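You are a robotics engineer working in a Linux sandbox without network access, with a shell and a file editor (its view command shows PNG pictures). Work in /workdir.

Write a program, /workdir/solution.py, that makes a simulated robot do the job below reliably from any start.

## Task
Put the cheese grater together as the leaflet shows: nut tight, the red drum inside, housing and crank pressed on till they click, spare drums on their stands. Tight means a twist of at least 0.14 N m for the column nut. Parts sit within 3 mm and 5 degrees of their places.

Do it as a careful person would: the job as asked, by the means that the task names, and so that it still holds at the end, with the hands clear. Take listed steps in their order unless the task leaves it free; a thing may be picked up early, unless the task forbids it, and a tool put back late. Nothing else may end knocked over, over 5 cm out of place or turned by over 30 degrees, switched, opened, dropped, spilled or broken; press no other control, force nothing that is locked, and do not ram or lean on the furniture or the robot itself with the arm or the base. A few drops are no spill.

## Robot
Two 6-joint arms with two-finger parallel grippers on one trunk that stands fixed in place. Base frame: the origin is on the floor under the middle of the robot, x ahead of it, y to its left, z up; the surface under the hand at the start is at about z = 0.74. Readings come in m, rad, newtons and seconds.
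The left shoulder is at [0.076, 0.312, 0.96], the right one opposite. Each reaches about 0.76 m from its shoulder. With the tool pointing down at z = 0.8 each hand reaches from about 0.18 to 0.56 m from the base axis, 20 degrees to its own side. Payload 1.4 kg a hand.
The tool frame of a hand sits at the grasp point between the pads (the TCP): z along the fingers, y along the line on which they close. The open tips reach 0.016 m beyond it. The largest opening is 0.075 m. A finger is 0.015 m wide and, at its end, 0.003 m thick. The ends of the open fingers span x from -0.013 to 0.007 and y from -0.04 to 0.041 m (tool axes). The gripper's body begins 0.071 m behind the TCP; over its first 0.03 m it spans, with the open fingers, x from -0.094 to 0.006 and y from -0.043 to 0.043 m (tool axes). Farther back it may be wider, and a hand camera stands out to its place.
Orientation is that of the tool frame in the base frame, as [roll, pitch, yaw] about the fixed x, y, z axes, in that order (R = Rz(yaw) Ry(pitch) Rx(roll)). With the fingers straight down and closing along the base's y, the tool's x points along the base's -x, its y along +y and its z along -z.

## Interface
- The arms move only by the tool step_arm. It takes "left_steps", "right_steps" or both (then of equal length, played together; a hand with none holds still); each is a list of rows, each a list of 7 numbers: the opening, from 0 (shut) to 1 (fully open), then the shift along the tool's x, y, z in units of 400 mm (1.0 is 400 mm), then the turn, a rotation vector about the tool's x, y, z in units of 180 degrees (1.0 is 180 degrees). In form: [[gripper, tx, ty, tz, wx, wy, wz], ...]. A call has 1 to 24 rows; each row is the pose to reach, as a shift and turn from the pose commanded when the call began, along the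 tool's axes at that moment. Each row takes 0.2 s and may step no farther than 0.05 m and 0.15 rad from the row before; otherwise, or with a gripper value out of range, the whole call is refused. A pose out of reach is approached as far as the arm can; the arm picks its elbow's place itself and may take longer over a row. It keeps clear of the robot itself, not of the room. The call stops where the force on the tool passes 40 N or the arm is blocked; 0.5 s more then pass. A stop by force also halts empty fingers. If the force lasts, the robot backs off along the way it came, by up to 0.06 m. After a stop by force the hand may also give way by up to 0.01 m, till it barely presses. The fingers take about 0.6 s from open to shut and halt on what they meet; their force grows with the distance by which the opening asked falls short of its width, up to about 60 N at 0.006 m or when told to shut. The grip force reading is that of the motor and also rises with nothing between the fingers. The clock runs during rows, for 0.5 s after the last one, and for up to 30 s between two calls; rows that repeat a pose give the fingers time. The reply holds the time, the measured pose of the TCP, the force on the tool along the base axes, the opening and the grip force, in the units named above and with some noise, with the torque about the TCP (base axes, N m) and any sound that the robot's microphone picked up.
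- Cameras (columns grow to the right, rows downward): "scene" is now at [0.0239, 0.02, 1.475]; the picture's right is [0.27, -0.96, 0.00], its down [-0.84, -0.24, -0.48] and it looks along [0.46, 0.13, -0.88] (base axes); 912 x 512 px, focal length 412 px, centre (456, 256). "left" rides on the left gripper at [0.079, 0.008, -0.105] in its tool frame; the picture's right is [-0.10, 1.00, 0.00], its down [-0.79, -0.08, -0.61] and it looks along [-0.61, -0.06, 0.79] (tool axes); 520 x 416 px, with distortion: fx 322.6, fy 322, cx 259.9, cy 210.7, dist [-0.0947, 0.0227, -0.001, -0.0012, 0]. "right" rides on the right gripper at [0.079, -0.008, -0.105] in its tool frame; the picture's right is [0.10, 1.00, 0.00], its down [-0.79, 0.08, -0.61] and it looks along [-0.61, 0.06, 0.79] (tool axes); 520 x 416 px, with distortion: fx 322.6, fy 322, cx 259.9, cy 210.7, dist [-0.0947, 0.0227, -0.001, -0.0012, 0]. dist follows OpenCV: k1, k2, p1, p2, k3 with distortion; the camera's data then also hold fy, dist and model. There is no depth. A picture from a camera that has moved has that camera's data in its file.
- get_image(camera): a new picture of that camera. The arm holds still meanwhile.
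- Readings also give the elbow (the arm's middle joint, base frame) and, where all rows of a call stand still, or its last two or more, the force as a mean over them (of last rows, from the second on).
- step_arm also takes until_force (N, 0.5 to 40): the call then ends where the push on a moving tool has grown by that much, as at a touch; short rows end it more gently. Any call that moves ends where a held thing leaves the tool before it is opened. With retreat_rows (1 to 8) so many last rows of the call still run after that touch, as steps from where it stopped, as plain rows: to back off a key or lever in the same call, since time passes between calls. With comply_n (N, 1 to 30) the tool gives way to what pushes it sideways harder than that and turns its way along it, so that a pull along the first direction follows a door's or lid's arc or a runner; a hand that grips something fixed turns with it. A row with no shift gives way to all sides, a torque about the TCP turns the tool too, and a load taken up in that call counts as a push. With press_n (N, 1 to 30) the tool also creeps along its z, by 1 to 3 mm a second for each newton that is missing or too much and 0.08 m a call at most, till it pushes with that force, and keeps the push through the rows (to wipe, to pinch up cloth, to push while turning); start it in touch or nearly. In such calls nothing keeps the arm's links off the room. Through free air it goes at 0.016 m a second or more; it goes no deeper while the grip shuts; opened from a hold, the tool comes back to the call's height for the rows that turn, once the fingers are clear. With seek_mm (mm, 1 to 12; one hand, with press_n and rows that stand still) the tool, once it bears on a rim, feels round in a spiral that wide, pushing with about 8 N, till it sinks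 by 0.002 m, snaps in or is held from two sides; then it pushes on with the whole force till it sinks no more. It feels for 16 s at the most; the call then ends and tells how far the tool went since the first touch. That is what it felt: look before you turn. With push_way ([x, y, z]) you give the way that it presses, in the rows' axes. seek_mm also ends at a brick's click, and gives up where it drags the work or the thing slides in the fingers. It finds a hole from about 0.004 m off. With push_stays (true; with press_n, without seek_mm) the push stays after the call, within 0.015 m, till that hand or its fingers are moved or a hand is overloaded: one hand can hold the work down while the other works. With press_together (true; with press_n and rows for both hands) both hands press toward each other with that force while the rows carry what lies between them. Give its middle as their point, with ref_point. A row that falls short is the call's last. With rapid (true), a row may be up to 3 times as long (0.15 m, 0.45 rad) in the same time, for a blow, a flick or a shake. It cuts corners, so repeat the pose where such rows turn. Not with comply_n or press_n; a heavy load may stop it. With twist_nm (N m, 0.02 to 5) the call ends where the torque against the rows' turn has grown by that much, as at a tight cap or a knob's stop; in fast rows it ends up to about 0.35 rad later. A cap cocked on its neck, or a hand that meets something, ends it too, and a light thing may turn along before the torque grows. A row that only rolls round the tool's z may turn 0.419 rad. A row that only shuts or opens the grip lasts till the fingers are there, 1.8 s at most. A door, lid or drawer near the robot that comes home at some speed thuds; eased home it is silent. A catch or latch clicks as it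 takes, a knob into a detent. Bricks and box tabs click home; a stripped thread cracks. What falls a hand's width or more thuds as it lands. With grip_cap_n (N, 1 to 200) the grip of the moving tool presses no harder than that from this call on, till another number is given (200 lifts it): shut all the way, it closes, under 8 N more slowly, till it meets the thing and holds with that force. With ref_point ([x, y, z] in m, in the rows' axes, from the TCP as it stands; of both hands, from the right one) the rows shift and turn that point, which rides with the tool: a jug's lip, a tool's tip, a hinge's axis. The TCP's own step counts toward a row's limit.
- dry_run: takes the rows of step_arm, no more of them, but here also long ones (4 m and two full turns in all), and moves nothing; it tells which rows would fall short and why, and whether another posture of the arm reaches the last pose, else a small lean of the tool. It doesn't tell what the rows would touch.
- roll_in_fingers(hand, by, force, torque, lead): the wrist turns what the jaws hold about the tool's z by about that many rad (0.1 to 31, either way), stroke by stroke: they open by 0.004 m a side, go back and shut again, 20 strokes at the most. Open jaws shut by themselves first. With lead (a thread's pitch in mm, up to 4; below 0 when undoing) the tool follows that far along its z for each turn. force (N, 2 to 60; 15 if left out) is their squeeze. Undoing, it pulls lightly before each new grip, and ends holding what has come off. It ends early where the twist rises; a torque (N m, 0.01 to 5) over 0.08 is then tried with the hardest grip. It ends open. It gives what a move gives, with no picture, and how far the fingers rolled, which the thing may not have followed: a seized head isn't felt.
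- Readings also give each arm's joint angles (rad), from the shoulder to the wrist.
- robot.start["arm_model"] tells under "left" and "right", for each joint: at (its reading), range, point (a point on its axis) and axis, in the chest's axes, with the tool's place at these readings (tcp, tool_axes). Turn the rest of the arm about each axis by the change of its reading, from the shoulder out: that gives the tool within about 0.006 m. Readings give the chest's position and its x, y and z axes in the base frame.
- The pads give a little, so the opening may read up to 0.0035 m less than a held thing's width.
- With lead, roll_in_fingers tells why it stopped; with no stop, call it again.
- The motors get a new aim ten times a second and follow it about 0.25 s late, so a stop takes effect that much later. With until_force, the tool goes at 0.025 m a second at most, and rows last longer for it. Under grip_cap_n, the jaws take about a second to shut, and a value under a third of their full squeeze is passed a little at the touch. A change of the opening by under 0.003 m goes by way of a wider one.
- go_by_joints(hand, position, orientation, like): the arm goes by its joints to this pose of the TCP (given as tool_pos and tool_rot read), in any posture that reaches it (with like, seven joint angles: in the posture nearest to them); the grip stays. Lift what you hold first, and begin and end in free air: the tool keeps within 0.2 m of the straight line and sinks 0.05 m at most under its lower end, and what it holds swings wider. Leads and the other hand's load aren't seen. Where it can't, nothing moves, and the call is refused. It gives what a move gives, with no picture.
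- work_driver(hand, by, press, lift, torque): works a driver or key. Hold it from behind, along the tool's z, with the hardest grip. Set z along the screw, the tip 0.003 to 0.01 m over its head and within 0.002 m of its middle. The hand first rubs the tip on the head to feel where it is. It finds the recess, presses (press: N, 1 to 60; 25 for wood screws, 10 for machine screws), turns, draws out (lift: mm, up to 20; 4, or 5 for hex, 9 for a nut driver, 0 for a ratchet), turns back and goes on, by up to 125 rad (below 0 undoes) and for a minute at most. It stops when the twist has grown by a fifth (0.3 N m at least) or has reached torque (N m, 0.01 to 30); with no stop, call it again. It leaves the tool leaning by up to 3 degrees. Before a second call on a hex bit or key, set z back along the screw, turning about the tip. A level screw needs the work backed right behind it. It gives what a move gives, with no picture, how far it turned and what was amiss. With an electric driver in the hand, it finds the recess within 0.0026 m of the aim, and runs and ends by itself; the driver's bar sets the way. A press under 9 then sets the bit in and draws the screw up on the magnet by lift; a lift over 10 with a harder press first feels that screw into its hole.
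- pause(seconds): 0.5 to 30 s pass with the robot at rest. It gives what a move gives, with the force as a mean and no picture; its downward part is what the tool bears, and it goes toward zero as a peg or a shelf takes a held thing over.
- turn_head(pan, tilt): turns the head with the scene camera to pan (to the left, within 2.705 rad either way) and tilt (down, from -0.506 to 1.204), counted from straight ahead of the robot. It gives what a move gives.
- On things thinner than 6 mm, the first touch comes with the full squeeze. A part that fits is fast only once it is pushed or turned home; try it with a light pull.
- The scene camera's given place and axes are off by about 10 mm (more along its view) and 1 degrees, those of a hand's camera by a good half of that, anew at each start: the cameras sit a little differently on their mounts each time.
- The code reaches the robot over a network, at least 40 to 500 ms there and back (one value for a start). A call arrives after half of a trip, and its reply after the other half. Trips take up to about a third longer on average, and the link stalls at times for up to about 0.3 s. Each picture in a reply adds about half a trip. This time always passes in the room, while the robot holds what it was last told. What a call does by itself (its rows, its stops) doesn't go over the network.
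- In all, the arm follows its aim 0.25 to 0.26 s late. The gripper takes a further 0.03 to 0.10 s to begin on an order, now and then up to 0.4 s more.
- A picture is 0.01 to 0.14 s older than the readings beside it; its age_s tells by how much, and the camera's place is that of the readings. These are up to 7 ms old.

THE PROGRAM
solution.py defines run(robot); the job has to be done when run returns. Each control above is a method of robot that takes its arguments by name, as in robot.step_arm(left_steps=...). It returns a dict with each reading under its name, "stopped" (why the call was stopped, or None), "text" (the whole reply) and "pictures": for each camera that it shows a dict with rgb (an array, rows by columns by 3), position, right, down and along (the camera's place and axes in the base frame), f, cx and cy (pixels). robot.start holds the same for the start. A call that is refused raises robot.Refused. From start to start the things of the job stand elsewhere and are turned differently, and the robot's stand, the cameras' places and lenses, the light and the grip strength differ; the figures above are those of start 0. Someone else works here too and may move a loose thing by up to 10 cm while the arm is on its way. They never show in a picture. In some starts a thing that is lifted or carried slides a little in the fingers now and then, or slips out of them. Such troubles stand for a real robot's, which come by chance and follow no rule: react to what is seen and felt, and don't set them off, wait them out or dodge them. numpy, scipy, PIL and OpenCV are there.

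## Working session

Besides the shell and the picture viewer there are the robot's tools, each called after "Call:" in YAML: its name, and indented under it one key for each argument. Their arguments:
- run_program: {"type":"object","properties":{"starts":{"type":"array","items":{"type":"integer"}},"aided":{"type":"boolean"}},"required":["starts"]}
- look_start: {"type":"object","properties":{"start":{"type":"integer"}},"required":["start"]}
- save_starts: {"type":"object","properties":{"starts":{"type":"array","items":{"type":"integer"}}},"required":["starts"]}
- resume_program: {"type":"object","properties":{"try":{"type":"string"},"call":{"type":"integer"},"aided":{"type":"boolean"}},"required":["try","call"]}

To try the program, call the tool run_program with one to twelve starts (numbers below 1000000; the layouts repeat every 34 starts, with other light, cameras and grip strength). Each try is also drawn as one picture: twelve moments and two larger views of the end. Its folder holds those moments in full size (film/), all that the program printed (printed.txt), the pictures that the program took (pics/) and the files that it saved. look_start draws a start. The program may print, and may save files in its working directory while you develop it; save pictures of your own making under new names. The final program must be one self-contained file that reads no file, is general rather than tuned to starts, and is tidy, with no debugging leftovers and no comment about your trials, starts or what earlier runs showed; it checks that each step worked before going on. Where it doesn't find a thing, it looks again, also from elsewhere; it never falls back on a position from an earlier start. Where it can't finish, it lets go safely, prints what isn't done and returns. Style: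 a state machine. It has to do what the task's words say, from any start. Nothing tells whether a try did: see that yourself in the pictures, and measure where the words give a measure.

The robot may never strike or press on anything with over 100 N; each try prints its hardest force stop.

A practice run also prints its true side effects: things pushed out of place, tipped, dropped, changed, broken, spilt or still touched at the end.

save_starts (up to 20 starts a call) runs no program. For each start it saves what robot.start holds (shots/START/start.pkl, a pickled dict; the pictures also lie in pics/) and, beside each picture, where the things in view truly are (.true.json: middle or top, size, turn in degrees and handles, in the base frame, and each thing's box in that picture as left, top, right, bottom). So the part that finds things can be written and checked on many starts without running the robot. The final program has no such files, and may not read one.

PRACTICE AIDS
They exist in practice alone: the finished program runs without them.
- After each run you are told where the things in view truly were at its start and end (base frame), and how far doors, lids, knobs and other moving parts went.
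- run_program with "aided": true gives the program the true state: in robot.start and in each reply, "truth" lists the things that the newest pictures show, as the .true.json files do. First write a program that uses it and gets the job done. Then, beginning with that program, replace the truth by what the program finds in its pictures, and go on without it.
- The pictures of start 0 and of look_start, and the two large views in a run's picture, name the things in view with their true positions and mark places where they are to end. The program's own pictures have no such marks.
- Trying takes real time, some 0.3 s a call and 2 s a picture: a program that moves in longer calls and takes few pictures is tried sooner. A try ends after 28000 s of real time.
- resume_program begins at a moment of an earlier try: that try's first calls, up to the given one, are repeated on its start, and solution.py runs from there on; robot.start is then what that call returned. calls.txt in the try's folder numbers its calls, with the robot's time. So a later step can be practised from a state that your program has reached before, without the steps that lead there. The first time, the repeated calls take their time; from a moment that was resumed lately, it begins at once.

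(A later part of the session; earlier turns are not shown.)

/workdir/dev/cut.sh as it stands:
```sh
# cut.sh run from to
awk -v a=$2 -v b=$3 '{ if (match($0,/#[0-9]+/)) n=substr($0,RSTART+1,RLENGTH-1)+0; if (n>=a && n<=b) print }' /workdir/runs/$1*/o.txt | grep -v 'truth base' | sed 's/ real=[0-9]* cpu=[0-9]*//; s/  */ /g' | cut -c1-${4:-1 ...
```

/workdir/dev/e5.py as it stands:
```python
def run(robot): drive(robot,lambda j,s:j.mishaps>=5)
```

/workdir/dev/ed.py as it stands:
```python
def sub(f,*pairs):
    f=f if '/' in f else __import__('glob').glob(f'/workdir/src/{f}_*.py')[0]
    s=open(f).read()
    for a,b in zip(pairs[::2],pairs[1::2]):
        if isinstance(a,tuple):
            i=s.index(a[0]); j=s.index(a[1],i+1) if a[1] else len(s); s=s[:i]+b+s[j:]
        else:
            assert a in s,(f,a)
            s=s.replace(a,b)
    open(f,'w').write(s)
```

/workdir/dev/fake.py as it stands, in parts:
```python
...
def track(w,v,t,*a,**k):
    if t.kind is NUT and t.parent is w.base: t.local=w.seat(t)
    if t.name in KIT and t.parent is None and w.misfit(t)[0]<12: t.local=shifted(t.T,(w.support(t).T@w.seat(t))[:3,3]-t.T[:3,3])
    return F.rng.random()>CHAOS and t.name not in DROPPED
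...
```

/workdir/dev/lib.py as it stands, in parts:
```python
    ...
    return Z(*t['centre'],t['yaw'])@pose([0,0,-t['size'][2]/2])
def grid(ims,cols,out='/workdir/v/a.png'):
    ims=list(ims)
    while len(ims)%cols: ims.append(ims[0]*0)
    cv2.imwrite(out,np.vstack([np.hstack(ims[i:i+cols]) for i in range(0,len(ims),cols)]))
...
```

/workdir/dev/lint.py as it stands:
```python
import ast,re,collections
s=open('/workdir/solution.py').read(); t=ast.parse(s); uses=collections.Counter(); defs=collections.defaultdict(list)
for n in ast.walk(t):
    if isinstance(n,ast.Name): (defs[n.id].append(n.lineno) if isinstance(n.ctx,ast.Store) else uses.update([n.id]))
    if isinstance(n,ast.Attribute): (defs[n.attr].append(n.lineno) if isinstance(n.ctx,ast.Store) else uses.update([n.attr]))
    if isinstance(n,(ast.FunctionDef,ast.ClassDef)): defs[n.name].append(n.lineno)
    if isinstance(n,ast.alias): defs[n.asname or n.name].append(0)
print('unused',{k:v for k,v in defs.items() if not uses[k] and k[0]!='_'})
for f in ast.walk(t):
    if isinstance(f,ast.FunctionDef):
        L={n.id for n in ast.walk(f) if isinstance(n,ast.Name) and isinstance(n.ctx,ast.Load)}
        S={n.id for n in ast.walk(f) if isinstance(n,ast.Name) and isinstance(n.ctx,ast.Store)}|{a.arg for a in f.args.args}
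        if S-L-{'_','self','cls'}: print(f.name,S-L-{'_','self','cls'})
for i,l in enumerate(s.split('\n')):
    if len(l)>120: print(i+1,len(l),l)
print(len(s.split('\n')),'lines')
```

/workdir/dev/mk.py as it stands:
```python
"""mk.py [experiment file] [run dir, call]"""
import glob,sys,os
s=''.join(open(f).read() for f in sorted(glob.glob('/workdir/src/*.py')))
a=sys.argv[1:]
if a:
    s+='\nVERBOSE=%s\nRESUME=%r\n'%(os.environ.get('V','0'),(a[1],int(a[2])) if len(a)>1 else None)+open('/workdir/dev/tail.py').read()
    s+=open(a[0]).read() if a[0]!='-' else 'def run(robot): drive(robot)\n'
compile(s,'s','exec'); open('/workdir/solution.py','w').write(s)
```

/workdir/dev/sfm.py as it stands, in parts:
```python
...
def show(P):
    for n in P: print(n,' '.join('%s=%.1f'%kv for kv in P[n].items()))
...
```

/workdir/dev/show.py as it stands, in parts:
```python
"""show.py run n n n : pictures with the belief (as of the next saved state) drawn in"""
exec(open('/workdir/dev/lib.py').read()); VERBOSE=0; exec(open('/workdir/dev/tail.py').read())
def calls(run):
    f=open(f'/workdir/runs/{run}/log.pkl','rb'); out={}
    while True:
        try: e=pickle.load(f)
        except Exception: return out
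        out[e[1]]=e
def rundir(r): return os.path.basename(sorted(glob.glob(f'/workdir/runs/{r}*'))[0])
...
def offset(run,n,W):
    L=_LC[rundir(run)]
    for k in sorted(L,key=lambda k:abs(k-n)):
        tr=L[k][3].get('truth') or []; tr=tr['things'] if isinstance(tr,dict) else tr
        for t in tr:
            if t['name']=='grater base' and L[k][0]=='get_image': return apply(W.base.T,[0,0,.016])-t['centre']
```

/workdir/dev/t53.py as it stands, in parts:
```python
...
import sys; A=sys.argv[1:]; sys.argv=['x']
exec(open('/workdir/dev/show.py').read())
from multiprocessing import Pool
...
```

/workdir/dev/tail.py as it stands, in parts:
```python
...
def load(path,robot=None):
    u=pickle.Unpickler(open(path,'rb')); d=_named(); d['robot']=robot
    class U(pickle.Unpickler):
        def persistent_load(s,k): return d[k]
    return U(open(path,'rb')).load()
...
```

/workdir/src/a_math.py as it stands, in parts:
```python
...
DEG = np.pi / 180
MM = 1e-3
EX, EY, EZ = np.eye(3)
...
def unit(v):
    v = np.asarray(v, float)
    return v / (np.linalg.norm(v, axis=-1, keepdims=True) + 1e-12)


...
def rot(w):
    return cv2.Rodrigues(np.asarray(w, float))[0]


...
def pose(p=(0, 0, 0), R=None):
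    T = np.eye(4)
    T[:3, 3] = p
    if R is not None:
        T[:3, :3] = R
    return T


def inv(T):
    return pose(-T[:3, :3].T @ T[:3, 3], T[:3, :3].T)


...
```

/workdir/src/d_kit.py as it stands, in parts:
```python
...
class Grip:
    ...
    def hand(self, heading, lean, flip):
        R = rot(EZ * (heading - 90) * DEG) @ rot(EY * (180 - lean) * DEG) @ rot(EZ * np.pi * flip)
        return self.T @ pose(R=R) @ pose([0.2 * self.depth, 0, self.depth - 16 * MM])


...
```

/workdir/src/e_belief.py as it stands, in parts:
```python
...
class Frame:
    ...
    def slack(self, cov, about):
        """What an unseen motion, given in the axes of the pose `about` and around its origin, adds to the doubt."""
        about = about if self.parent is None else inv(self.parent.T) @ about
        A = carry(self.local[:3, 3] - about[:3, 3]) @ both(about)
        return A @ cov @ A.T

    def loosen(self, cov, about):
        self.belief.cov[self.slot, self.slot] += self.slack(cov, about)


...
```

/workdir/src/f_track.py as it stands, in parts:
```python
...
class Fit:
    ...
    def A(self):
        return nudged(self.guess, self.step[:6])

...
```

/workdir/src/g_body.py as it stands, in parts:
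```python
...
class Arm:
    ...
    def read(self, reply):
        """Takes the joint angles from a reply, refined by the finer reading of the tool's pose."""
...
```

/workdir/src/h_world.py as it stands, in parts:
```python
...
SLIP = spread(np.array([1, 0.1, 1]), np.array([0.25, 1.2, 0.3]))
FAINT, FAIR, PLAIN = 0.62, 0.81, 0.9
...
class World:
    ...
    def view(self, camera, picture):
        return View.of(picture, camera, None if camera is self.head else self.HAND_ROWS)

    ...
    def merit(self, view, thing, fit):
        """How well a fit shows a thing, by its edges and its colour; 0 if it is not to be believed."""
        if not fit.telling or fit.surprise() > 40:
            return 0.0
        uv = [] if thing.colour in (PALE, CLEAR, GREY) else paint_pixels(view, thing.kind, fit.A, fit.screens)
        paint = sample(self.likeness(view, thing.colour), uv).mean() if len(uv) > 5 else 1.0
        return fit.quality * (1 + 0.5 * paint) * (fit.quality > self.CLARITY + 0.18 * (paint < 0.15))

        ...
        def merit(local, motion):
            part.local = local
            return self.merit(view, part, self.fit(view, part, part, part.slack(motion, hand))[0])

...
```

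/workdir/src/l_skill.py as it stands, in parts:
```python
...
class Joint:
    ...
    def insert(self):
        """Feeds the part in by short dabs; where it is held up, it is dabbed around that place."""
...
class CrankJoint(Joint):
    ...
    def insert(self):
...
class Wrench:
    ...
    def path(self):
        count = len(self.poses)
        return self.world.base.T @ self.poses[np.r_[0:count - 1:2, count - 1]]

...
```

```bash
cd /workdir && cat > /tmp/e.py <<'E'
import sys; sys.path.insert(0,'/workdir/dev')
from ed import sub
sub('h',('''        part, hand = arm.load, arm.tool.T
        part.loosen(0.25''','''    def track_fitted'''),'''        part, hand, held = arm.load, arm.tool.T, arm.load.local
        part.loosen(0.25 * SLIP, hand)

        def tried(move, motion):
            part.local = move @ held
            fit = self.fit(view, part, part, part.slack(motion, hand))[0]
            part.local = held
            return self.merit(view, part, fit), inv(hand) @ view.T @ fit.A

        if tried(pose(), 0 * SLIP)[0] < max(FAIR, tried(pose(), 64 * SLIP)[0] - 0.075):
            down = -unit(hand[2, :3] * [1, 0, 1])
            merits, poses = zip(*(tried(pose(slide * MM * down, rot(EY * swing * DEG)), 12 * SLIP)
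                                  for slide, swing in product((0, 10, 20, 30), (0, -15, 15, -30, 30, -45, 45))))
            if max(merits) > max(FAINT, merits[0] + 0.1):
                part.local = poses[np.argmax(merits)]
                part.loosen(12 * SLIP, hand)
        return self.track(view, part, [12 * SLIP, 64 * SLIP], hand)

''')
E
python3 /tmp/e.py; OMP_NUM_THREADS=1 timeout 570 python3 dev/t53.py '037_start21[0-2],038_start222'; python3 dev/mk.py -; OMP_NUM_THREADS=1 timeout 400 python3 dev/fake.py '[4]' | tail -5
```

```text
037_start210 294 chute True old err [-0.5  0.2 -0.4] tilt 1 m 1.04 | new [-0.5  1.3 -0.1] tilt 1/1 m 1.04
037_start210 298 chute True old err [-0.2  0.4  0.7] tilt 1 m 1.03 | new [-0.7  1.3  0.5] tilt 1/1 m 1.04
037_start210 315 pusher True old err [0.2 1.4 1.6] tilt 1 m 0.64 | new [-1.3  2.3  2.6] tilt 2/1 m 0.75
037_start210 33 pics, 6 wide
037_start211 182 blue drum True old err [ 1.4 -1.9 -0.1] tilt 2 m 0.63 | new [-0.1  0.   0.5] tilt 1/1 m 1.02
037_start211 31 pics, 5 wide
037_start212 32 pics, 3 wide
038_start222 32 column True old err [2.1 2.2 4.5] tilt 1 m 0.86 | new [0.  0.4 0.8] tilt 4/3 m 1.17
038_start222 36 column True old err [-0.1 -0.1  0.8] tilt 14 m 1.16 | new [-2.8 -0.3 -2.2] tilt 18/15 m 1.17
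038_start222 297 crank True old err [ 0.9  0.6 -0.5] tilt 90 m 1.13 | new [1.6 0.2 0.5] tilt 90/92 m 1.14
038_start222 364 cup True old err [ 0.2 -0.7  0.2] tilt 0 m 0.85 | new [0.5 0.3 1. ] tilt 0/0 m 0.85
038_start222 37 pics, 5 wide
4 t=67 calls 31 cpu 2 ['column', 'nut', 'green drum', 'blue drum', 'housing', 'red drum', 'crank', 'chute', 'pusher', 'cup'] ["AttributeError: 'V' object has no attribute 'focal'"]
```

```bash
cd /workdir && grep -n "World\.\(track\|missing\|follow\)" dev/fake.py | cut -c1-200
```

```text
57:World.shaft_vote=lambda w,v: np.exp(6j*F.rng.random()); Eyes.look=look; World.find=find; World.track=track; World.missing=lambda w,v,t: not track(w,v,t); World.track_fitted=track; World.find_fixtur
```

```bash
cd /workdir && sed -i '57s/^World.shaft_vote/World.track_load=lambda w,v,a: track(w,v,a.load); World.shaft_vote/' dev/fake.py && OMP_NUM_THREADS=1 timeout 500 python3 dev/fake.py '[4,20]' | tail -5; python3 dev/mk.py; python3 dev/lint.py; python3 dev/mk.py dev/e5.py
```

```text
4 t=570 calls 302 cpu 32 [] ['PRINT The grater is assembled.']
20 t=496 calls 261 cpu 18 [] ['PRINT The grater is assembled.']
unused {}
2655 lines
```

Call:
run_program:
  starts: [340,341,342,343,344,345,346,347,348,349]
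  aided: true

```text
start 340: the program ran to its end; ended at 1107 s after 476 calls; force stops 0; side effects: none; picture: runs/041_start340/film.png
truly, at the start (base frame, m): grater column middle [0.502, -0.107, 0.795], turned -9.0 degrees; coarse drum middle [0.407, 0.332, 0.784], turned 167.0 degrees; fine drum middle [0.359, 0.167, 0.802], turned 40.0 degrees; medium drum middle [0.314, 0.554, 0.795], turned 171.0 degrees; feed chute middle [0.488, -0.309, 0.779], turned -11.0 degrees; food pusher middle [0.342, 0.432, 0.793], turned 142.0 degrees; catch cup middle [0.433, 0.596, 0.766], turned 24.0 degrees; column nut middle [0.52, -0.204, 0.761], turned 131.0 degrees; grater housing middle [0.377, -0.309, 0.801], turned 104.0 degrees; grater crank middle [0.399, -0.116, 0.763], turned 0.0 degrees; green napkin middle [0.45, 0.783, 0.76], its own corners [[0.471, 0.768, 0.74], [0.433, 0.662, 0.741], [0.496, 0.743, 0.751], [0.432, 0.926, 0.741]], 18% lying open
truly, at the end (base frame, m): grater column middle [0.557, 0.057, 0.809], turned -90.0 degrees; coarse drum middle [0.516, 0.053, 0.883], turned 179.0 degrees; fine drum middle [0.596, 0.207, 0.816], turned 69.0 degrees; medium drum middle [0.596, 0.137, 0.816], turned 75.0 degrees; feed chute middle [0.516, 0.057, 0.946], turned -90.0 degrees; food pusher middle [0.516, 0.057, 0.955], turned 90.0 degrees; catch cup middle [0.517, 0.136, 0.792], turned -46.0 degrees; column nut middle [0.599, 0.056, 0.781], turned 28.0 degrees; grater housing middle [0.516, 0.054, 0.881], turned -91.0 degrees; grater crank middle [0.518, -0.011, 0.856], turned -6.0 degrees

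start 341: the program ran to its end; ended at 777 s after 347 calls; force stops 0; side effects: none; picture: runs/041_start341/film.png
truly, at the start (base frame, m): grater column middle [0.458, -0.283, 0.795], turned -90.0 degrees; coarse drum middle [0.307, 0.132, 0.784], turned 78.0 degrees; fine drum middle [0.461, 0.132, 0.802], turned 78.0 degrees; medium drum middle [0.289, 0.437, 0.767], turned 165.0 degrees; feed chute middle [0.344, -0.501, 0.779], turned 99.0 degrees; food pusher middle [0.371, 0.235, 0.793], turned 115.0 degrees; catch cup middle [0.483, 0.332, 0.778], turned 95.0 degrees; column nut middle [0.34, -0.06, 0.761], turned -116.0 degrees; grater housing middle [0.292, -0.409, 0.801], turned -165.0 degrees; grater crank middle [0.299, -0.316, 0.763], turned 0.0 degrees; green napkin middle [0.349, 0.583, 0.76], its own corners [[0.371, 0.568, 0.74], [0.333, 0.462, 0.741], [0.396, 0.543, 0.751], [0.332, 0.727, 0.741]], 18% lying open; grater board middle [0.397, -0.088, 0.759], turned -90.0 degrees; grater base middle [0.452, -0.088, 0.768], turned -90.0 degrees; red striped towel middle [0.605, 0.532, 0.759], its own corners [[0.58, 0.619, 0.753], [0.514, 0.499, 0.741], [0.592, 0.423, 0.742], [0.778, 0.571, 0.742]], 31% lying open
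truly, at the end (base frame, m): grater column middle [0.457, -0.143, 0.809], turned -90.0 degrees; coarse drum middle [0.416, -0.147, 0.884], turned 180.0 degrees; fine drum middle [0.496, 0.007, 0.816], turned 65.0 degrees; medium drum middle [0.494, -0.062, 0.816], turned -166.0 degrees; feed chute middle [0.416, -0.143, 0.946], turned 89.0 degrees; food pusher middle [0.416, -0.142, 0.955], turned 89.0 degrees; catch cup middle [0.415, -0.063, 0.792], turned 63.0 degrees; column nut middle [0.498, -0.143, 0.781], turned -35.0 degrees; grater housing middle [0.416, -0.146, 0.881], turned -90.0 degrees; grater crank middle [0.411, -0.211, 0.857], turned -179.0 degrees; green napkin middle [0.345, 0.579, 0.757], its own corners [[0.367, 0.567, 0.741], [0.328, 0.46, 0.741], [0.395, 0.534, 0.747], [0.33, 0.725, 0.741]], 18% lying open

start 342: the program ran to its end; ended at 1168 s after 577 calls; force stops 0; side effects: none; picture: runs/041_start342/film.png
truly, at the start (base frame, m): grater column middle [0.532, -0.314, 0.795], turned 136.0 degrees; coarse drum middle [0.407, 0.332, 0.784], turned 65.0 degrees; medium drum middle [0.491, 0.483, 0.802], turned 75.0 degrees; feed chute middle [0.481, -0.16, 0.779], turned -90.0 degrees; food pusher middle [0.494, 0.308, 0.793], turned -47.0 degrees; catch cup middle [0.397, 0.227, 0.778], turned 25.0 degrees; column nut middle [0.43, 0.006, 0.761], turned -134.0 degrees; grater housing middle [0.603, -0.085, 0.801], turned -79.0 degrees; grater crank middle [0.4, -0.116, 0.763], turned 0.0 degrees; grater board middle [0.497, 0.112, 0.759], turned -90.0 degrees; grater base middle [0.552, 0.112, 0.768], turned -90.0 degrees
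truly, at the end (base frame, m): grater column middle [0.558, 0.057, 0.809], turned -90.0 degrees; coarse drum middle [0.517, 0.053, 0.883], turned 0.0 degrees; fine drum middle [0.596, 0.208, 0.816], turned 159.0 degrees; medium drum middle [0.596, 0.139, 0.816], turned 149.0 degrees; feed chute middle [0.517, 0.057, 0.946], turned -90.0 degrees; food pusher middle [0.516, 0.057, 0.955], turned -90.0 degrees; catch cup middle [0.516, 0.137, 0.792], turned 36.0 degrees; column nut middle [0.599, 0.058, 0.781], turned -32.0 degrees; grater housing middle [0.517, 0.054, 0.881], turned -90.0 degrees; grater crank middle [0.519, -0.011, 0.856], turned -3.0 degrees

start 343: the program ran to its end; ended at 827 s after 337 calls; force stops 0; side effects: none; picture: runs/041_start343/film.png
truly, at the start (base frame, m): grater column middle [0.285, -0.411, 0.795], turned -93.0 degrees; coarse drum middle [0.307, 0.232, 0.784], turned 25.0 degrees; fine drum middle [0.298, 0.379, 0.802], turned -46.0 degrees; medium drum middle [0.489, 0.251, 0.802], turned 16.0 degrees; feed chute middle [0.454, -0.257, 0.779], turned 64.0 degrees; food pusher middle [0.262, 0.079, 0.793], turned -164.0 degrees; catch cup middle [0.446, 0.432, 0.778], turned -72.0 degrees; column nut middle [0.303, -0.006, 0.761], turned 135.0 degrees; grater housing middle [0.438, -0.376, 0.801], turned -4.0 degrees; grater crank middle [0.299, -0.216, 0.763], turned 0.0 degrees; green napkin middle [0.35, 0.683, 0.76], its own corners [[0.371, 0.668, 0.74], [0.333, 0.562, 0.741], [0.396, 0.643, 0.751], [0.332, 0.827, 0.741]], 18% lying open; red striped towel middle [0.605, 0.632, 0.759], its own corners [[0.58, 0.719, 0.753], [0.514, 0.599, 0.741], [0.592, 0.523, 0.742], [0.778, 0.671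, 0.742]], 31% lying open
truly, at the end (base frame, m): grater column middle [0.456, -0.043, 0.809], turned -90.0 degrees; coarse drum middle [0.415, -0.047, 0.883], turned 180.0 degrees; fine drum middle [0.496, 0.106, 0.816], turned 107.0 degrees; medium drum middle [0.495, 0.037, 0.816], turned -24.0 degrees; feed chute middle [0.415, -0.042, 0.946], turned 90.0 degrees; food pusher middle [0.415, -0.042, 0.955], turned 90.0 degrees; catch cup middle [0.415, 0.037, 0.792], turned -151.0 degrees; column nut middle [0.497, -0.044, 0.781], turned -107.0 degrees; grater housing middle [0.415, -0.046, 0.881], turned -90.0 degrees; grater crank middle [0.419, -0.111, 0.857], turned -4.0 degrees; green napkin middle [0.35, 0.683, 0.76], its own corners [[0.371, 0.668, 0.74], [0.333, 0.562, 0.741], [0.396, 0.643, 0.751], [0.332, 0.827, 0.741]], 18% lying open

start 344: the program ran to its end; ended at 978 s after 368 calls; force stops 0; side effects: none; picture: runs/041_start344/film.png
truly, at the start (base frame, m): grater column middle [0.381, -0.299, 0.795], turned 125.0 degrees; coarse drum middle [0.257, 0.332, 0.784], turned 0.0 degrees; fine drum middle [0.46, 0.311, 0.802], turned 91.0 degrees; medium drum middle [0.47, 0.49, 0.802], turned 142.0 degrees; feed chute middle [0.333, -0.196, 0.779], turned 164.0 degrees; food pusher middle [0.286, 0.485, 0.793], turned -80.0 degrees; catch cup middle [0.37, 0.398, 0.778], turned 26.0 degrees; column nut middle [0.278, 0.103, 0.761], turned -50.0 degrees; grater housing middle [0.483, -0.091, 0.801], turned 88.0 degrees; grater crank middle [0.249, -0.116, 0.763], turned 0.0 degrees; grater board middle [0.347, 0.112, 0.759], turned -90.0 degrees; grater base middle [0.402, 0.112, 0.768], turned -90.0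 degrees; grater leaflet middle [0.717, 0.121, 0.873], turned -73.0 degrees
truly, at the end (base frame, m): grater column middle [0.407, 0.058, 0.809], turned -90.0 degrees; coarse drum middle [0.366, 0.053, 0.883], turned 180.0 degrees; fine drum middle [0.447, 0.209, 0.816], turned 66.0 degrees; medium drum middle [0.446, 0.139, 0.816], turned 84.0 degrees; feed chute middle [0.366, 0.058, 0.946], turned 90.0 degrees; food pusher middle [0.366, 0.058, 0.955], turned -91.0 degrees; catch cup middle [0.366, 0.138, 0.792], turned -10.0 degrees; column nut middle [0.449, 0.058, 0.781], turned -147.0 degrees; grater housing middle [0.366, 0.055, 0.881], turned -90.0 degrees; grater crank middle [0.374, -0.011, 0.857], turned -1.0 degrees; green napkin middle [0.3, 0.783, 0.76], its own corners [[0.321, 0.768, 0.74], [0.283, 0.662, 0.741], [0.346, 0.743, 0.751], [0.282, 0.927, 0.741]], 18% lying open

start 345: the program ran to its end; ended at 848 s after 351 calls; force stops 0; side effects: none; picture: runs/041_start345/film.png
truly, at the start (base frame, m): grater column middle [0.252, 0.004, 0.795], turned 15.0 degrees; coarse drum middle [0.307, 0.232, 0.784], turned 64.0 degrees; fine drum middle [0.509, 0.295, 0.802], turned -75.0 degrees; medium drum middle [0.403, 0.29, 0.802], turned -21.0 degrees; feed chute middle [0.402, -0.257, 0.779], turned 23.0 degrees; food pusher middle [0.275, 0.332, 0.793], turned -122.0 degrees; catch cup middle [0.455, 0.503, 0.766], turned -1.0 degrees; column nut middle [0.317, -0.292, 0.761], turned 3.0 degrees; grater housing middle [0.414, -0.349, 0.801], turned -9.0 degrees; grater crank middle [0.299, -0.216, 0.763], turned 0.0 degrees; grater board middle [0.397, 0.012, 0.759], turned -90.0 degrees; grater base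 middle [0.452, 0.012, 0.768], turned -90.0 degrees
truly, at the end (base frame, m): grater column middle [0.457, -0.043, 0.809], turned -90.0 degrees; coarse drum middle [0.416, -0.048, 0.883], turned 179.0 degrees; fine drum middle [0.496, 0.108, 0.816], turned 96.0 degrees; medium drum middle [0.496, 0.037, 0.816], turned -69.0 degrees; feed chute middle [0.416, -0.043, 0.946], turned 90.0 degrees; food pusher middle [0.416, -0.043, 0.955], turned -89.0 degrees; catch cup middle [0.416, 0.036, 0.792], turned -102.0 degrees; column nut middle [0.498, -0.044, 0.781], turned -152.0 degrees; grater housing middle [0.416, -0.046, 0.881], turned -90.0 degrees; grater crank middle [0.419, -0.112, 0.857], turned -5.0 degrees; green napkin middle [0.35, 0.683, 0.76], its own corners [[0.371, 0.668, 0.74], [0.333, 0.562, 0.741], [0.396, 0.643, 0.751], [0.332, 0.827, 0.741]], 18% lying open

start 346: the program ran to its end; ended at 830 s after 343 calls; force stops 0; side effects: none; picture: runs/041_start346/film.png
truly, at the start (base frame, m): grater column middle [0.557, -0.268, 0.795], turned 6.0 degrees; coarse drum middle [0.357, 0.332, 0.784], turned 36.0 degrees; fine drum middle [0.469, 0.392, 0.802], turned 128.0 degrees; medium drum middle [0.561, 0.491, 0.802], turned 149.0 degrees; feed chute middle [0.55, -0.133, 0.779], turned -89.0 degrees; food pusher middle [0.286, 0.518, 0.793], turned 51.0 degrees; catch cup middle [0.424, 0.569, 0.766], turned -128.0 degrees; column nut middle [0.264, 0.246, 0.749], turned -24.0 degrees; grater housing middle [0.409, -0.418, 0.769], turned 36.0 degrees; grater crank middle [0.349, -0.116, 0.763], turned 0.0 degrees; green napkin middle [0.4, 0.783, 0.76], its own corners [[0.421, 0.768, 0.74], [0.383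, 0.662, 0.741], [0.446, 0.743, 0.751], [0.382, 0.927, 0.741]], 18% lying open
truly, at the end (base frame, m): grater column middle [0.507, 0.058, 0.809], turned -90.0 degrees; coarse drum middle [0.466, 0.054, 0.883], turned 180.0 degrees; fine drum middle [0.546, 0.209, 0.816], turned 100.0 degrees; medium drum middle [0.546, 0.139, 0.816], turned 64.0 degrees; feed chute middle [0.466, 0.058, 0.946], turned -90.0 degrees; food pusher middle [0.466, 0.058, 0.955], turned -89.0 degrees; catch cup middle [0.467, 0.136, 0.792], turned -161.0 degrees; column nut middle [0.549, 0.058, 0.781], turned -110.0 degrees; grater housing middle [0.466, 0.055, 0.881], turned -90.0 degrees; grater crank middle [0.464, -0.01, 0.856], turned -177.0 degrees

start 347: the program ran to its end; ended at 1078 s after 466 calls; force stops 0; side effects: none; picture: runs/041_start347/film.png
truly, at the start (base frame, m): grater column middle [0.508, -0.133, 0.795], turned -90.0 degrees; coarse drum middle [0.357, 0.282, 0.784], turned 0.0 degrees; fine drum middle [0.445, 0.283, 0.802], turned -116.0 degrees; medium drum middle [0.568, 0.406, 0.802], turned -169.0 degrees; feed chute middle [0.44, -0.345, 0.779], turned -31.0 degrees; food pusher middle [0.295, 0.466, 0.793], turned -139.0 degrees; catch cup middle [0.48, 0.432, 0.778], turned 139.0 degrees; column nut middle [0.32, 0.065, 0.761], turned 33.0 degrees; grater housing middle [0.447, -0.211, 0.801], turned 81.0 degrees; grater crank middle [0.349, -0.166, 0.763], turned 0.0 degrees; green napkin middle [0.4, 0.733, 0.76], its own corners [[0.421, 0.718, 0.74], [0.383, 0.612, 0.741], [0.446, 0.693, 0.751], [0.382, 0.877, 0.741]], 18% lying open; grater board middle [0.447, 0.062, 0.759], turned -90.0 degrees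; grater base middle [0.502, 0.062, 0.768], turned -90.0 degrees
truly, at the end (base frame, m): grater column middle [0.508, 0.01, 0.809], turned -90.0 degrees; coarse drum middle [0.467, 0.005, 0.883], turned 180.0 degrees; fine drum middle [0.544, 0.159, 0.816], turned -132.0 degrees; medium drum middle [0.544, 0.091, 0.816], turned 163.0 degrees; feed chute middle [0.467, 0.009, 0.946], turned -89.0 degrees; food pusher middle [0.467, 0.009, 0.955], turned 90.0 degrees; catch cup middle [0.465, 0.088, 0.792], turned 114.0 degrees; column nut middle [0.549, 0.009, 0.781], turned 130.0 degrees; grater housing middle [0.467, 0.006, 0.881], turned -90.0 degrees; grater crank middle [0.469, -0.059, 0.856], turned -8.0 degrees

start 348: the program ran to its end; ended at 882 s after 342 calls; force stops 0; side effects: none; picture: runs/041_start348/film.png
truly, at the start (base frame, m): grater column middle [0.206, -0.197, 0.795], turned 1.0 degrees; coarse drum middle [0.257, 0.132, 0.784], turned 78.0 degrees; fine drum middle [0.335, 0.2, 0.802], turned -87.0 degrees; medium drum middle [0.456, 0.133, 0.802], turned -7.0 degrees; feed chute middle [0.225, -0.514, 0.779], turned 51.0 degrees; food pusher middle [0.362, 0.133, 0.793], turned 176.0 degrees; catch cup middle [0.383, 0.317, 0.778], turned 159.0 degrees; column nut middle [0.338, -0.346, 0.761], turned -56.0 degrees; grater housing middle [0.432, -0.488, 0.801], turned -164.0 degrees; grater crank middle [0.249, -0.316, 0.763], turned 0.0 degrees; grater board middle [0.347, -0.088, 0.759], turned -90.0 degrees; grater base middle [0.402, -0.088, 0.768], turned -90.0 degrees; grater leaflet middle [0.704, -0.166, 0.873], turned -71.0 degrees
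truly, at the end (base frame, m): grater column middle [0.408, -0.143, 0.809], turned -90.0 degrees; coarse drum middle [0.367, -0.147, 0.883], turned 180.0 degrees; fine drum middle [0.446, 0.009, 0.816], turned -110.0 degrees; medium drum middle [0.445, -0.062, 0.816], turned -45.0 degrees; feed chute middle [0.367, -0.143, 0.946], turned 90.0 degrees; food pusher middle [0.368, -0.143, 0.955], turned 90.0 degrees; catch cup middle [0.366, -0.064, 0.792], turned 155.0 degrees; column nut middle [0.449, -0.143, 0.781], turned 20.0 degrees; grater housing middle [0.367, -0.146, 0.881], turned -90.0 degrees; grater crank middle [0.37, -0.212, 0.856], turned -5.0 degrees; green napkin middle [0.299, 0.583, 0.76], its own corners [[0.321, 0.568, 0.74], [0.283, 0.462, 0.741], [0.346, 0.543, 0.751], [0.282, 0.727, 0.741]], 18% lying open

start 349: the program ran to its end; ended at 1590 s after 689 calls; force stops 0; side effects: none; picture: runs/041_start349/film.png
truly, at the start (base frame, m): grater column middle [0.397, -0.347, 0.795], turned 0.0 degrees; coarse drum middle [0.457, 0.232, 0.784], turned 83.0 degrees; fine drum middle [0.411, 0.531, 0.767], turned 1.0 degrees; medium drum middle [0.407, 0.356, 0.802], turned 157.0 degrees; feed chute middle [0.545, -0.393, 0.779], turned 169.0 degrees; food pusher middle [0.554, 0.258, 0.793], turned 143.0 degrees; catch cup middle [0.642, 0.227, 0.778], turned -12.0 degrees; column nut middle [0.487, -0.037, 0.761], turned 175.0 degrees; grater crank middle [0.449, -0.216, 0.763], turned 0.0 degrees; green napkin middle [0.5, 0.683, 0.76], its own corners [[0.521, 0.668, 0.74], [0.483, 0.562, 0.741], [0.546, 0.643, 0.751], [0.482, 0.826, 0.741]], 18% lying open; grater board middle [0.547, 0.012, 0.759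], turned -90.0 degrees; grater base middle [0.602, 0.012, 0.768], turned -90.0 degrees
truly, at the end (base frame, m): grater column middle [0.6, -0.046, 0.809], turned -93.0 degrees; coarse drum middle [0.559, -0.048, 0.883], turned 176.0 degrees; fine drum middle [0.644, 0.103, 0.816], turned -112.0 degrees; medium drum middle [0.641, 0.034, 0.816], turned -167.0 degrees; feed chute middle [0.559, -0.044, 0.946], turned -94.0 degrees; food pusher middle [0.559, -0.044, 0.955], turned 86.0 degrees; catch cup middle [0.561, 0.035, 0.792], turned -109.0 degrees; column nut middle [0.641, -0.048, 0.781], turned 33.0 degrees; grater housing middle [0.559, -0.047, 0.881], turned -94.0 degrees; grater crank middle [0.558, -0.112, 0.856], turned -5.0 degrees
```

```bash
cd /workdir && python3 dev/sum.py
```

```text
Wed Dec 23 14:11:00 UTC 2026
#### 041_start340
 #0 | COL#25 r40 (1.2,0.8) d2 | NUT#43 r1* l30 (0.7,2.5) d1 | GRE#254 l20 [#256 the green drum is not where it was.] search l20 (0.7,0.3) d1 | BLU#283 l27 (0.7,0.4) d1 | HOU#301 r50 <snap> (1.2,0.3) d2 | RED#329 l18 (0.7,0.2) d5 | CRA#357 r2 <snap> (1.8,2.7) d1 | CHU#389 r49 (1.3,2.1) d1 | PUS#409 l50 (1.4,0.9) d6 | CUP#433 l13* l34 (0.5,0.3) d1 | #472 [#475 The grater is assembled.] t= 1105
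#### 041_start341
 #0 | COL#24 r1 (0.8,0.5) d2 | NUT#42 r2 (0.6,0.5) d1 | GRE#129 l20 (0.9,0.2) d1 | BLU#149 l33 (1.0,0.1) d1 | HOU#169 r10 <snap> (0.5,1.7) d2 | RED#194 l33 (1.9,0.4) d6 | CRA#223 r1 <snap> (2.7,0.4) (1.4,0.3) d2 | CHU#271 r24 [#274 the chute is not where it was.] search r21 (1.2,1.7) d1 | PUS#298 l70 (1.9,1.5) d6 | CUP#323 l40 (1.1,0.5) d1 | #343 [#346 The grater is assembled.] t= 775
#### 041_start342
 #0 | COL#25 r40 (1.4,0.8) d2 | NUT#45 l29 (0.6,0.1) d13 | GRE#311 l40 (1.6,0.1) d2 | BLU#331 l39 (1.0,0.1) d1 | HOU#349 r50 <stop#359> [#356 stopped in row 7 (right hand): the held thing left the tool.] search r60* l30 <snap> (0.6,1.7) d1 | RED#407 l20 <stop#418> [#415 stopped in row 8 (left hand): the held thing left the tool.] search l22 <stop#434> [#433 stopped in row 4 (left hand): the held thing left the tool.] search l16 (0.9,0.4) d5 | CRA#470 r1 <snap> (2.1,1.2) d1 | CHU#507 r51 (1.0,0.5) d1 | PUS#530 l70 (2.0,1.2) d5 | CUP#553 l40 (1.3,0.3) d1 | #573 [#576 The grater is assembled.] t= 1166
#### 041_start343
 #0 | COL#24 r0 (0.5,0.5) d2 | NUT#42 r1 (0.8,0.6) d5 | GRE#144 l1 (1.1,0.3) d2 | BLU#165 l20 (0.5,0.2) d1 | HOU#183 r20 <snap> (1.0,1.4) d2 | RED#206 l29 (1.9,0.5) d6 | CRA#234 r1 <snap> (0.8,0.2) d1 | CHU#266 r21 (0.8,0.5) d1 | PUS#286 r29 (2.3,1.5) d6 | CUP#312 l40 (1.7,0.4) d1 | #333 [#336 The grater is assembled.] t= 824
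#### 041_start344
 #0 | COL#24 r10 (0.9,0.7) d2 | NUT#44 l2 (0.2,0.1) d2 | GRE#129 l0 (1.1,0.5) d1 | BLU#147 l0 (1.3,0.5) d1 | HOU#164 r10* l9 <snap> (0.7,0.3) d1 | RED#200 l0* l17 (2.9,0.7) (2.9,0.5) (1.4,0.9) d5 | CRA#246 r10* r1 <snap> (2.2,0.7) d1 | CHU#298 r31 (1.4,0.8) d1 | PUS#321 l20 (1.2,1.5) d6 | CUP#344 l40 (1.7,0.3) d1 | #364 [#367 The grater is assembled.] t= 974
#### 041_start345
 #0 | COL#24 r0 (0.7,0.4) d2 | NUT#46 r9 (0.4,0.7) d1 | GRE#131 l1 (0.6,0.6) d1 | BLU#151 l20 (0.6,0.2) d1 | HOU#170 r19 <snap> (0.6,0.7) d2 | RED#196 l42 (1.3,0.4) d6 | CRA#225 r1 <snap> (2.1,1.4) d1 | CHU#258 r20 (0.8,0.7) d1 | PUS#277 l29* r30 [#297 the pusher is not where it was.] search r30 (1.4,1.5) d6 | CUP#326 l28 (0.6,0.2) d1 | #347 [#350 The grater is assembled.] t= 846
#### 041_start346
 #0 | COL#25 r20 (0.6,1.3) d2 | NUT#46 l14 (0.3,2.8) d1 | GRE#131 l9 (1.1,0.2) d1 | BLU#150 l20 (0.7,0.1) d1 | HOU#169 r12* l21 <snap> (0.6,1.4) d2 | RED#209 l10 (2.2,0.8) d5 | CRA#237 r1 <snap> (1.8,1.0) d1 | CHU#272 r41 (0.9,2.2) d1 | PUS#292 l31 (2.9,2.5) (1.1,2.4) d7 | CUP#319 l40 (0.8,0.5) d1 | #339 [#342 The grater is assembled.] t= 828
#### 041_start347
 #0 | COL#24 r20 (0.9,0.6) d2 | NUT#44 l24 (0.3,0.0) d1 | GRE#149 l10 (1.4,0.4) d1 | BLU#166 l19 (1.0,0.3) d1 | HOU#183 r0* l30 [#205 the housing is not seen in the hand.] <stop#208> [#207 stopped in row 1 (left hand): the held thing left the tool.] search r30 <snap> (1.0,2.2) d2 | RED#239 l31 (1.6,0.3) d5 | CRA#267 r2 <snap> (1.5,1.3) d1 | CHU#302 r39 (1.2,0.9) d1 | PUS#326 l70 (2.0,1.5) d64 | CUP#441 l40 (1.0,0.4) d1 | #462 [#465 The grater is assembled.] t= 1076
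#### 041_start348
 #0 | COL#24 r20 (0.8,0.1) d2 | NUT#44 r1 (0.3,0.5) d1 | GRE#129 l10 (1.2,0.2) d1 | BLU#147 l20 (1.1,0.3) d1 | HOU#164 r19 [#167 the housing is not where it was.] search r10 <snap> (0.7,1.4) d1 | RED#195 l30 (2.1,0.7) d6 | CRA#224 r1* r1 <snap> (1.4,1.7) d1 | CHU#275 r18 (0.5,0.5) d1 | PUS#294 r29 (1.4,1.6) d5 | CUP#318 l40 (1.5,0.5) d1 | #338 [#341 The grater is assembled.] t= 880
#### 041_start349
 #0 | COL#24 r1* r30 (1.1,1.5) d2 | NUT#56 r52 (0.5,0.4) d1 | GRE#433 l3* l43 (1.1,0.2) d1 | BLU#470 l59 (0.5,0.3) d6 | HOU#497 r31* r41 <snap> (1.7,2.2) d2 | RED#535 l20 (1.0,0.8) d6 | CRA#565 r1 <snap> (2.2,1.3) d1 | CHU#599 r40 (1.0,0.8) d3 | PUS#628 l69 (2.7,1.7) (1.0,0.7) d11 | CUP#663 l40 (1.2,0.5) d1 | #685 [#688 The grater is assembled.] t= 1587
```

```bash
cd /workdir && bash dev/cut.sh 041_start342 351 360 | cut -c1-170 | grep -v "pic"; bash dev/cut.sh 041_start342 409 435 | cut -c1-170 | grep -v "pic"; echo; bash dev/cut.sh 041_start347 199 209 | cut -c1-170 | grep -v pic; echo; bash dev/cut.sh 041_start347 330 372 | cut -c1-130 | grep -v "^=="
```

```text
 housing True q0.66 n363 s0 d[ 0. -0.1 0. 0. 0. 0. ] err [0.6 2.8 0.6] tilt 0.6/0
 find housing True 0.85 err [0.6 2.8 0.6] tilt 0.6/0
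== #352 t=726 real=1542 mem=188,cpu=114 plan housing
 plan right tilt 50 at [-2.5 -7.8 98.7] w 0.05 seat True cost 2.4
 housing True q0.74 n316 s3 d[ 0.3 -0.7 2.1 -1.6 0. 0.6] err [ 1.2 2.7 -0.2] tilt 1.4/0
== #356 t=740 real=1560 mem=188,cpu=115 carry housing
 housing True q0.69 n179 s0 d[-0.2 -0. -0.1 0.2 -0.2 -0.1] err [2.2 3.3 0.4] tilt 3.2/1
 #359 NOTE stopped in row 7 (right hand): the held thing left the tool; the commanded pose is now the measured one []
PRINT Trouble: stopped in row 7 (right hand): the held thing left the tool; the commanded pose is now the measured one.
== #359 t=748 real=1580 mem=188,cpu=119 recover housing
 red drum True q0.82 n419 s0 d[-0. 0. -0.1 -0.2 -0.1 -0.1] err [ 0.5 4.5 -0.1] tilt 90.2/90
 find red drum True 1.22 err [ 0.5 4.5 -0.1] tilt 90.2/90
== #409 t=864 real=1759 mem=194,cpu=156 plan red drum
 plan left tilt 20 at [-9.8 0. 1.7] w 0.058 seat True cost 1.8
 red drum True q0.66 n345 s1 d[-0.7 -0.3 -0.5 0.1 0.5 0.4] err [1.9 2.6 0. ] tilt 90.0/90
== #415 t=874 real=1769 mem=194,cpu=157 carry red drum
 red drum True q0.74 n327 s9 d[-0.6 -1.9 -2.1 -1.4 -0.9 1.3] err [ 2.6 1.5 -0.6] tilt 91.4/91
 #418 NOTE stopped in row 8 (left hand): the held thing left the tool; the commanded pose is now the measured one []
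PRINT Trouble: stopped in row 8 (left hand): the held thing left the tool; the commanded pose is now the measured one.
== #418 t=879 real=1777 mem=194,cpu=158 recover red drum
== #422 t=883 real=1783 mem=194,cpu=158 search red drum
 red drum True q0.75 n123 s1 d[-0.1 -0.1 -0.4 0.2 1. -0.2] err [ 3.1 4.7 -3.6] tilt 98.9/99
 find red drum True 1.08 err [ 1.5 3. -0.6] tilt 98.9/99
 red drum True q0.77 n276 s7 d[-1.5 -0. -0.9 -1.2 -0.4 0.7] err [1.3 1.9 0.4] tilt 98.8/99
 red drum True q0.78 n272 s4 d[-0. 0.1 -0.2 -1.5 0.3 -0. ] err [1.5 2.2 0.3] tilt 98.7/99
 find red drum True 1.12 err [1.5 2.2 0.3] tilt 98.7/99
== #427 t=894 real=1797 mem=194,cpu=162 inspect red drum
 red drum True q0.81 n396 s0 d[-0.1 0. 0. 0.7 0.1 -0.1] err [ 0.9 2. -0.1] tilt 98.7/99
 find red drum True 1.10 err [ 0.9 2. -0.1] tilt 98.7/99
== #429 t=898 real=1801 mem=194,cpu=163 plan red drum
 plan left tilt 22 at [-8.1 0. -2. ] w 0.058 seat True cost 2.0
 red drum True q0.80 n353 s0 d[-0.5 -0.5 0.2 0. -0.1 -0.5] err [ 1.3 2.4 -0.4] tilt 98.7/99
== #433 t=907 real=1809 mem=194,cpu=164 carry red drum
 #434 NOTE stopped in row 4 (left hand): the held thing left the tool; the commanded pose is now the measured one []
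PRINT Trouble: stopped in row 4 (left hand): the held thing left the tool; the commanded pose is now the measured one.
== #434 t=909 real=1812 mem=194,cpu=164 recover red drum

 housing True q0.70 n343 s-0 d[ 0. 0. -0. -0. 0. -0.] err [-3.5 -2.5 0.6] tilt 0.4/0
 find housing True 0.90 err [-3.5 -2.5 0.6] tilt 0.4/0
== #200 t=549 real=1107 mem=188,cpu=117 plan housing
 plan left tilt 30 at [-6.9 0. 90.2] w 0.044 seat True cost 0.8
 housing True q0.74 n339 s0 d[-0.4 0.1 -0.3 -0. -0.7 0.1] err [-3.9 -3. 1.1] tilt 0.3/0
== #205 t=568 real=1129 mem=188,cpu=118 carry housing
 housing False q0.17 n305 s6 d[-0.1 1. 5.5 -2.6 0.4 0.1] err [ 9.6 -0.7 39.7] tilt 0.2/6
PRINT Trouble: the housing is not seen in the hand.
== #207 t=569 real=1139 mem=188,cpu=123 recover housing
 #208 NOTE stopped in row 1 (left hand): the held thing left the tool; the commanded pose is now the measured one []
PRINT Trouble: stopped in row 1 (left hand): the held thing left the tool; the commanded pose is now the measured one.
== #208 t=574 real=1147 mem=188,cpu=123 recover housing

 #331 pic left
 pusher True q0.63 n301 s12 d[ 0.7 1.2 1.8 -2.5 -1.9 -1.5] err [-1.8 -2.1 1.5] tilt 1.8/0
 #335 pic left
 pusher True q0.59 n281 s10 d[ 1.1 0.5 0.3 2.2 -1.3 0.1] err [-2.2 -0.9 1.6] tilt 0.6/0
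 #337 pic left
 pusher True q0.64 n280 s5 d[ 0.4 -0.3 -0.6 0.5 -0.7 0.1] err [-0.8 -2. -1.5] tilt 1.2/0
 #340 pic left
 pusher True q0.65 n278 s6 d[ 0.2 -0. 0.1 -0. -0.7 -0.1] err [-1.3 -2.7 -0.7] tilt 0.3/1
 > to 48 #341 h 53.0 [ 2. -1.8 53. ] [-0.5 -0.8 0. ] F [-2.4, 1.2, 1.7] w 0.0206
 > to 41 #342 h 51.3 [ 2.8 -2.5 51.3] [-0.9 -1.3 -0.1] F [-0.2, 1.4, 2.8] w 0.0206
 > to 57 #343 h 56.4 [-0.8 -0.4 56.4] [ 0.1 0. -0. ] F [1.6, -1.9, -0.1] w 0.0206
 > to 41 #344 h 52.2 [ 2.1 -2.6 52.2] [-1. -1.2 -0.2] F [-1.4, 1.4, 3.4] w 0.0206
 > to 57 #345 h 55.5 [-0. 0.8 55.5] [0.3 0.3 0.1] F [-1.8, 0.4, -3.3] w 0.0206
 #346 pic left
 pusher True q0.65 n279 s2 d[ 0.1 0.1 -0.3 0.2 -0.4 -0.1] err [-0.7 -1.5 0.2] tilt 1.0/0
 #347 pic scene
 pusher True q0.72 n56 s9 d[ 1. -1.3 -0.9 0.2 0.3 -0.4] err [ 0. -2.1 0.6] tilt 0.8/0
 #349 pic right
 pusher False q0.62 n269 s27 d[ 1. -1.4 0.4 -0.4 0.8 -0.4] err [ 0.4 -1.7 1.3] tilt 0.8/0
 > to 41 #350 h 52.2 [ 3.5 -2.3 52.2] [-0.9 -1.6 -0. ] F [-1.2, 0.9, 2.4] w 0.0206
 > to 57 #351 h 57.3 [ 0.3 -0.3 57.3] [ 0.2 0.1 -0. ] F [3.2, -1.7, 0.1] w 0.0206
 > to 41 #352 h 47.6 [ 1.7 -2.1 47.6] [-0.6 -0.8 -0. ] F [-0.9, 0.2, 2.6] w 0.0206
 > to 36 #353 h 44.0 [ 2.1 -1.7 44. ] [-0.8 -1.1 -0. ] F [-1.7, 1.2, 3.3] w 0.0206
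 > to 52 #354 h 46.9 [-0.3 1.7 46.9] [0.5 0.4 0. ] F [0.7, -0.4, -3.7] w 0.0206
 > to 36 #355 h 42.8 [ 0.4 -1.3 42.8] [-0.4 -0.8 -0.2] F [-2.0, 1.0, 2.5] w 0.0206
 > to 52 #356 h 48.6 [ 0.2 0.8 48.6] [0.3 0.3 0.1] F [0.6, -0.6, -2.5] w 0.0206
 #357 pic left
 pusher True q0.65 n278 s6 d[ 0.1 -0.4 1.1 -0.8 -0.5 -0.1] err [ 0.3 -1.5 1.3] tilt 0.3/1
 #358 pic scene
 pusher True q0.77 n56 s6 d[ 1.1 -0.6 0. 0.1 0.1 -0.2] err [ 0.8 -2.5 0.6] tilt 0.4/1
 #360 pic right
 pusher False q0.61 n271 s43 d[ 2.2 -1.2 0.9 -0.3 1.4 -0.5] err [ 1. -2.8 1.5] tilt 0.5/1
 > to 36 #361 h 44.3 [ 2. -2.4 44.3] [-0.7 -1. -0.1] F [-0.9, 0.5, 2.9] w 0.0206
 > to 52 #362 h 47.8 [ 0.4 -0.1 47.8] [ 0.1 0.1 -0.1] F [1.1, 0.2, -3.4] w 0.0206
 > to 36 #363 h 42.4 [ 1.5 -2.5 42.4] [-0.5 -0.7 -0.2] F [-1.0, 1.0, 2.7] w 0.0206
 > to 30 #364 h 40.0 [ 2.5 -1.9 40. ] [-0.8 -1.2 -0.1] F [-0.7, -0.4, 2.8] w 0.0206
 > to 46 #365 h 44.1 [ 1.4 0.5 44.1] [ 0. -0. 0.1] F [1.6, -0.7, -2.4] w 0.0206
 > to 30 #366 h 39.2 [ 1.9 -2.6 39.2] [-0.8 -1.3 -0.2] F [-0.2, 0.6, 2.7] w 0.0206
 > to 46 #367 h 43.4 [ 1.2 1. 43.4] [0.1 0.1 0.1] F [1.3, -0.6, -3.3] w 0.0206
 #368 pic left
 pusher True q0.63 n279 s3 d[ 0.1 -0.3 0.9 -0.6 -0.3 -0.1] err [ 0.2 -3.1 -2.6] tilt 0.7/1
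 #369 pic scene
 pusher True q0.69 n50 s10 d[ 0.1 -1.1 0.2 0.1 0.2 -0.3] err [ 1.4 -3.1 -2.4] tilt 0.5/1
 #371 pic right
 pusher False q0.42 n323 s47 d[ 1.4 0.1 0. -1.2 0.3 -0.5] err [ 0.8 -3. -1.6] tilt 0.3/1
 > to 30 #372 h 36.2 [ 1.5 -1. 36.2] [-0.5 -1. -0.2] F [-0.4, 0.9, 2.3] w 0.0206
```

```bash
cd /workdir && cat > dev/pp.py <<'E'
"""pp.py scale cols run:n run:n ... raw pictures (upright)"""
import sys; A=sys.argv[1:]; sys.argv=['x']
exec(open('/workdir/dev/show.py').read())
ims=[]; sc=float(A[0])
for a in A[2:]:
    if ':' in a: r,a=a.split(':'); r=rundir(r); L=calls(r)
    n=int(a)
    while L[n][0]!='get_image': n+=1
    c=L[n][2]['camera']; im=np.asarray(L[n][3]['pictures'][c]['rgb'])[...,::-1]
    im=im[40:456,196:716] if c=='scene' else im[::-1,::-1]
    im=cv2.resize(((im/255.)**.7*255).astype(np.uint8),None,fx=sc,fy=sc,interpolation=cv2.INTER_AREA)
    cv2.putText(im,'%s #%d %s'%(r[-3:],n,c),(3,14),0,0.5,(0,255,255),1); ims.append(im)
k=int(A[1])
while len(ims)%k: ims.append(ims[0]*0)
cv2.imwrite('/workdir/v/a.png',np.vstack([np.hstack(ims[i:i+k]) for i in range(0,len(ims),k)]))
E
python3 dev/pp.py 0.65 4 041_start342:354 358 360 413 417 423 431 435 041_start347:203 207 209 349; grep -n -A9 "^DRUM\|^HOUSING" src/d_kit.py | grep -i "grip"; python3 - <<'E'
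import sys; sys.argv=['x']
exec(open('/workdir/dev/show.py').read())
for r,ns in (('041_start342',(356,357,359,415,416,418,433,434,450,451)),('041_start347',(205,206,208))):
    L=calls(r)
    for n in ns:
        if L[n][0]=='step_arm':
            h='left' if 'left_steps' in L[n][2] else 'right'; R=L[n][3]; print(r[-3:],n,h,R[h+'_grip_width'],R[h+'_gripper_force'],R[h+'_ft_force'],len(L[n][2][h+'_steps']),L[n][2].get('grip_cap_n'))
E
```

```text
89-    grips=[Grip((0, 0, 56), ANY, 52, 12), Grip((0, 0, 4), ANY, 58, 6, 0.5)])
100-    grips=[Grip((-2.5, 0, 87), ON_Y, 44, 11), Grip((-2.5, 0, 94), ON_X, 50, 7, 0.3),
101-           Grip((-2.5, 0, 51), ON_Y, 61, 12, 0.4), Grip((-27, 0, 51), ANY, 61, 8, 0.6, ALONG_X.T, firm=False)])
342 356 right 0.0502 56.2 [-4.1, -0.7, 0.8] 1 200
342 357 right 0.0502 57.3 [0.0, 0.1, -2.5] 4 None
342 359 right 0.0 42.7 [0.6, 1.3, 0.1] 7 None
342 415 left 0.0566 56.8 [1.0, 0.8, -0.3] 1 200
342 416 left 0.0566 57.2 [-0.9, 0.3, -1.6] 4 None
342 418 left 0.0 43.8 [-2.9, -1.1, -1.0] 9 None
342 433 left 0.0566 57.5 [2.2, -1.9, 1.9] 1 200
342 434 left 0.0 37.3 [1.3, 0.4, 0.2] 4 None
342 450 left 0.0566 56.8 [-1.0, -0.5, -2.3] 4 None
347 205 left 0.0444 59.1 [-0.7, 0.4, 1.9] 1 200
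347 206 left 0.0343 0.1 [0.0, -2.3, -1.0] 4 None
347 208 left 0.0 45.4 [-0.5, 0.5, 0.3] 1 200
```

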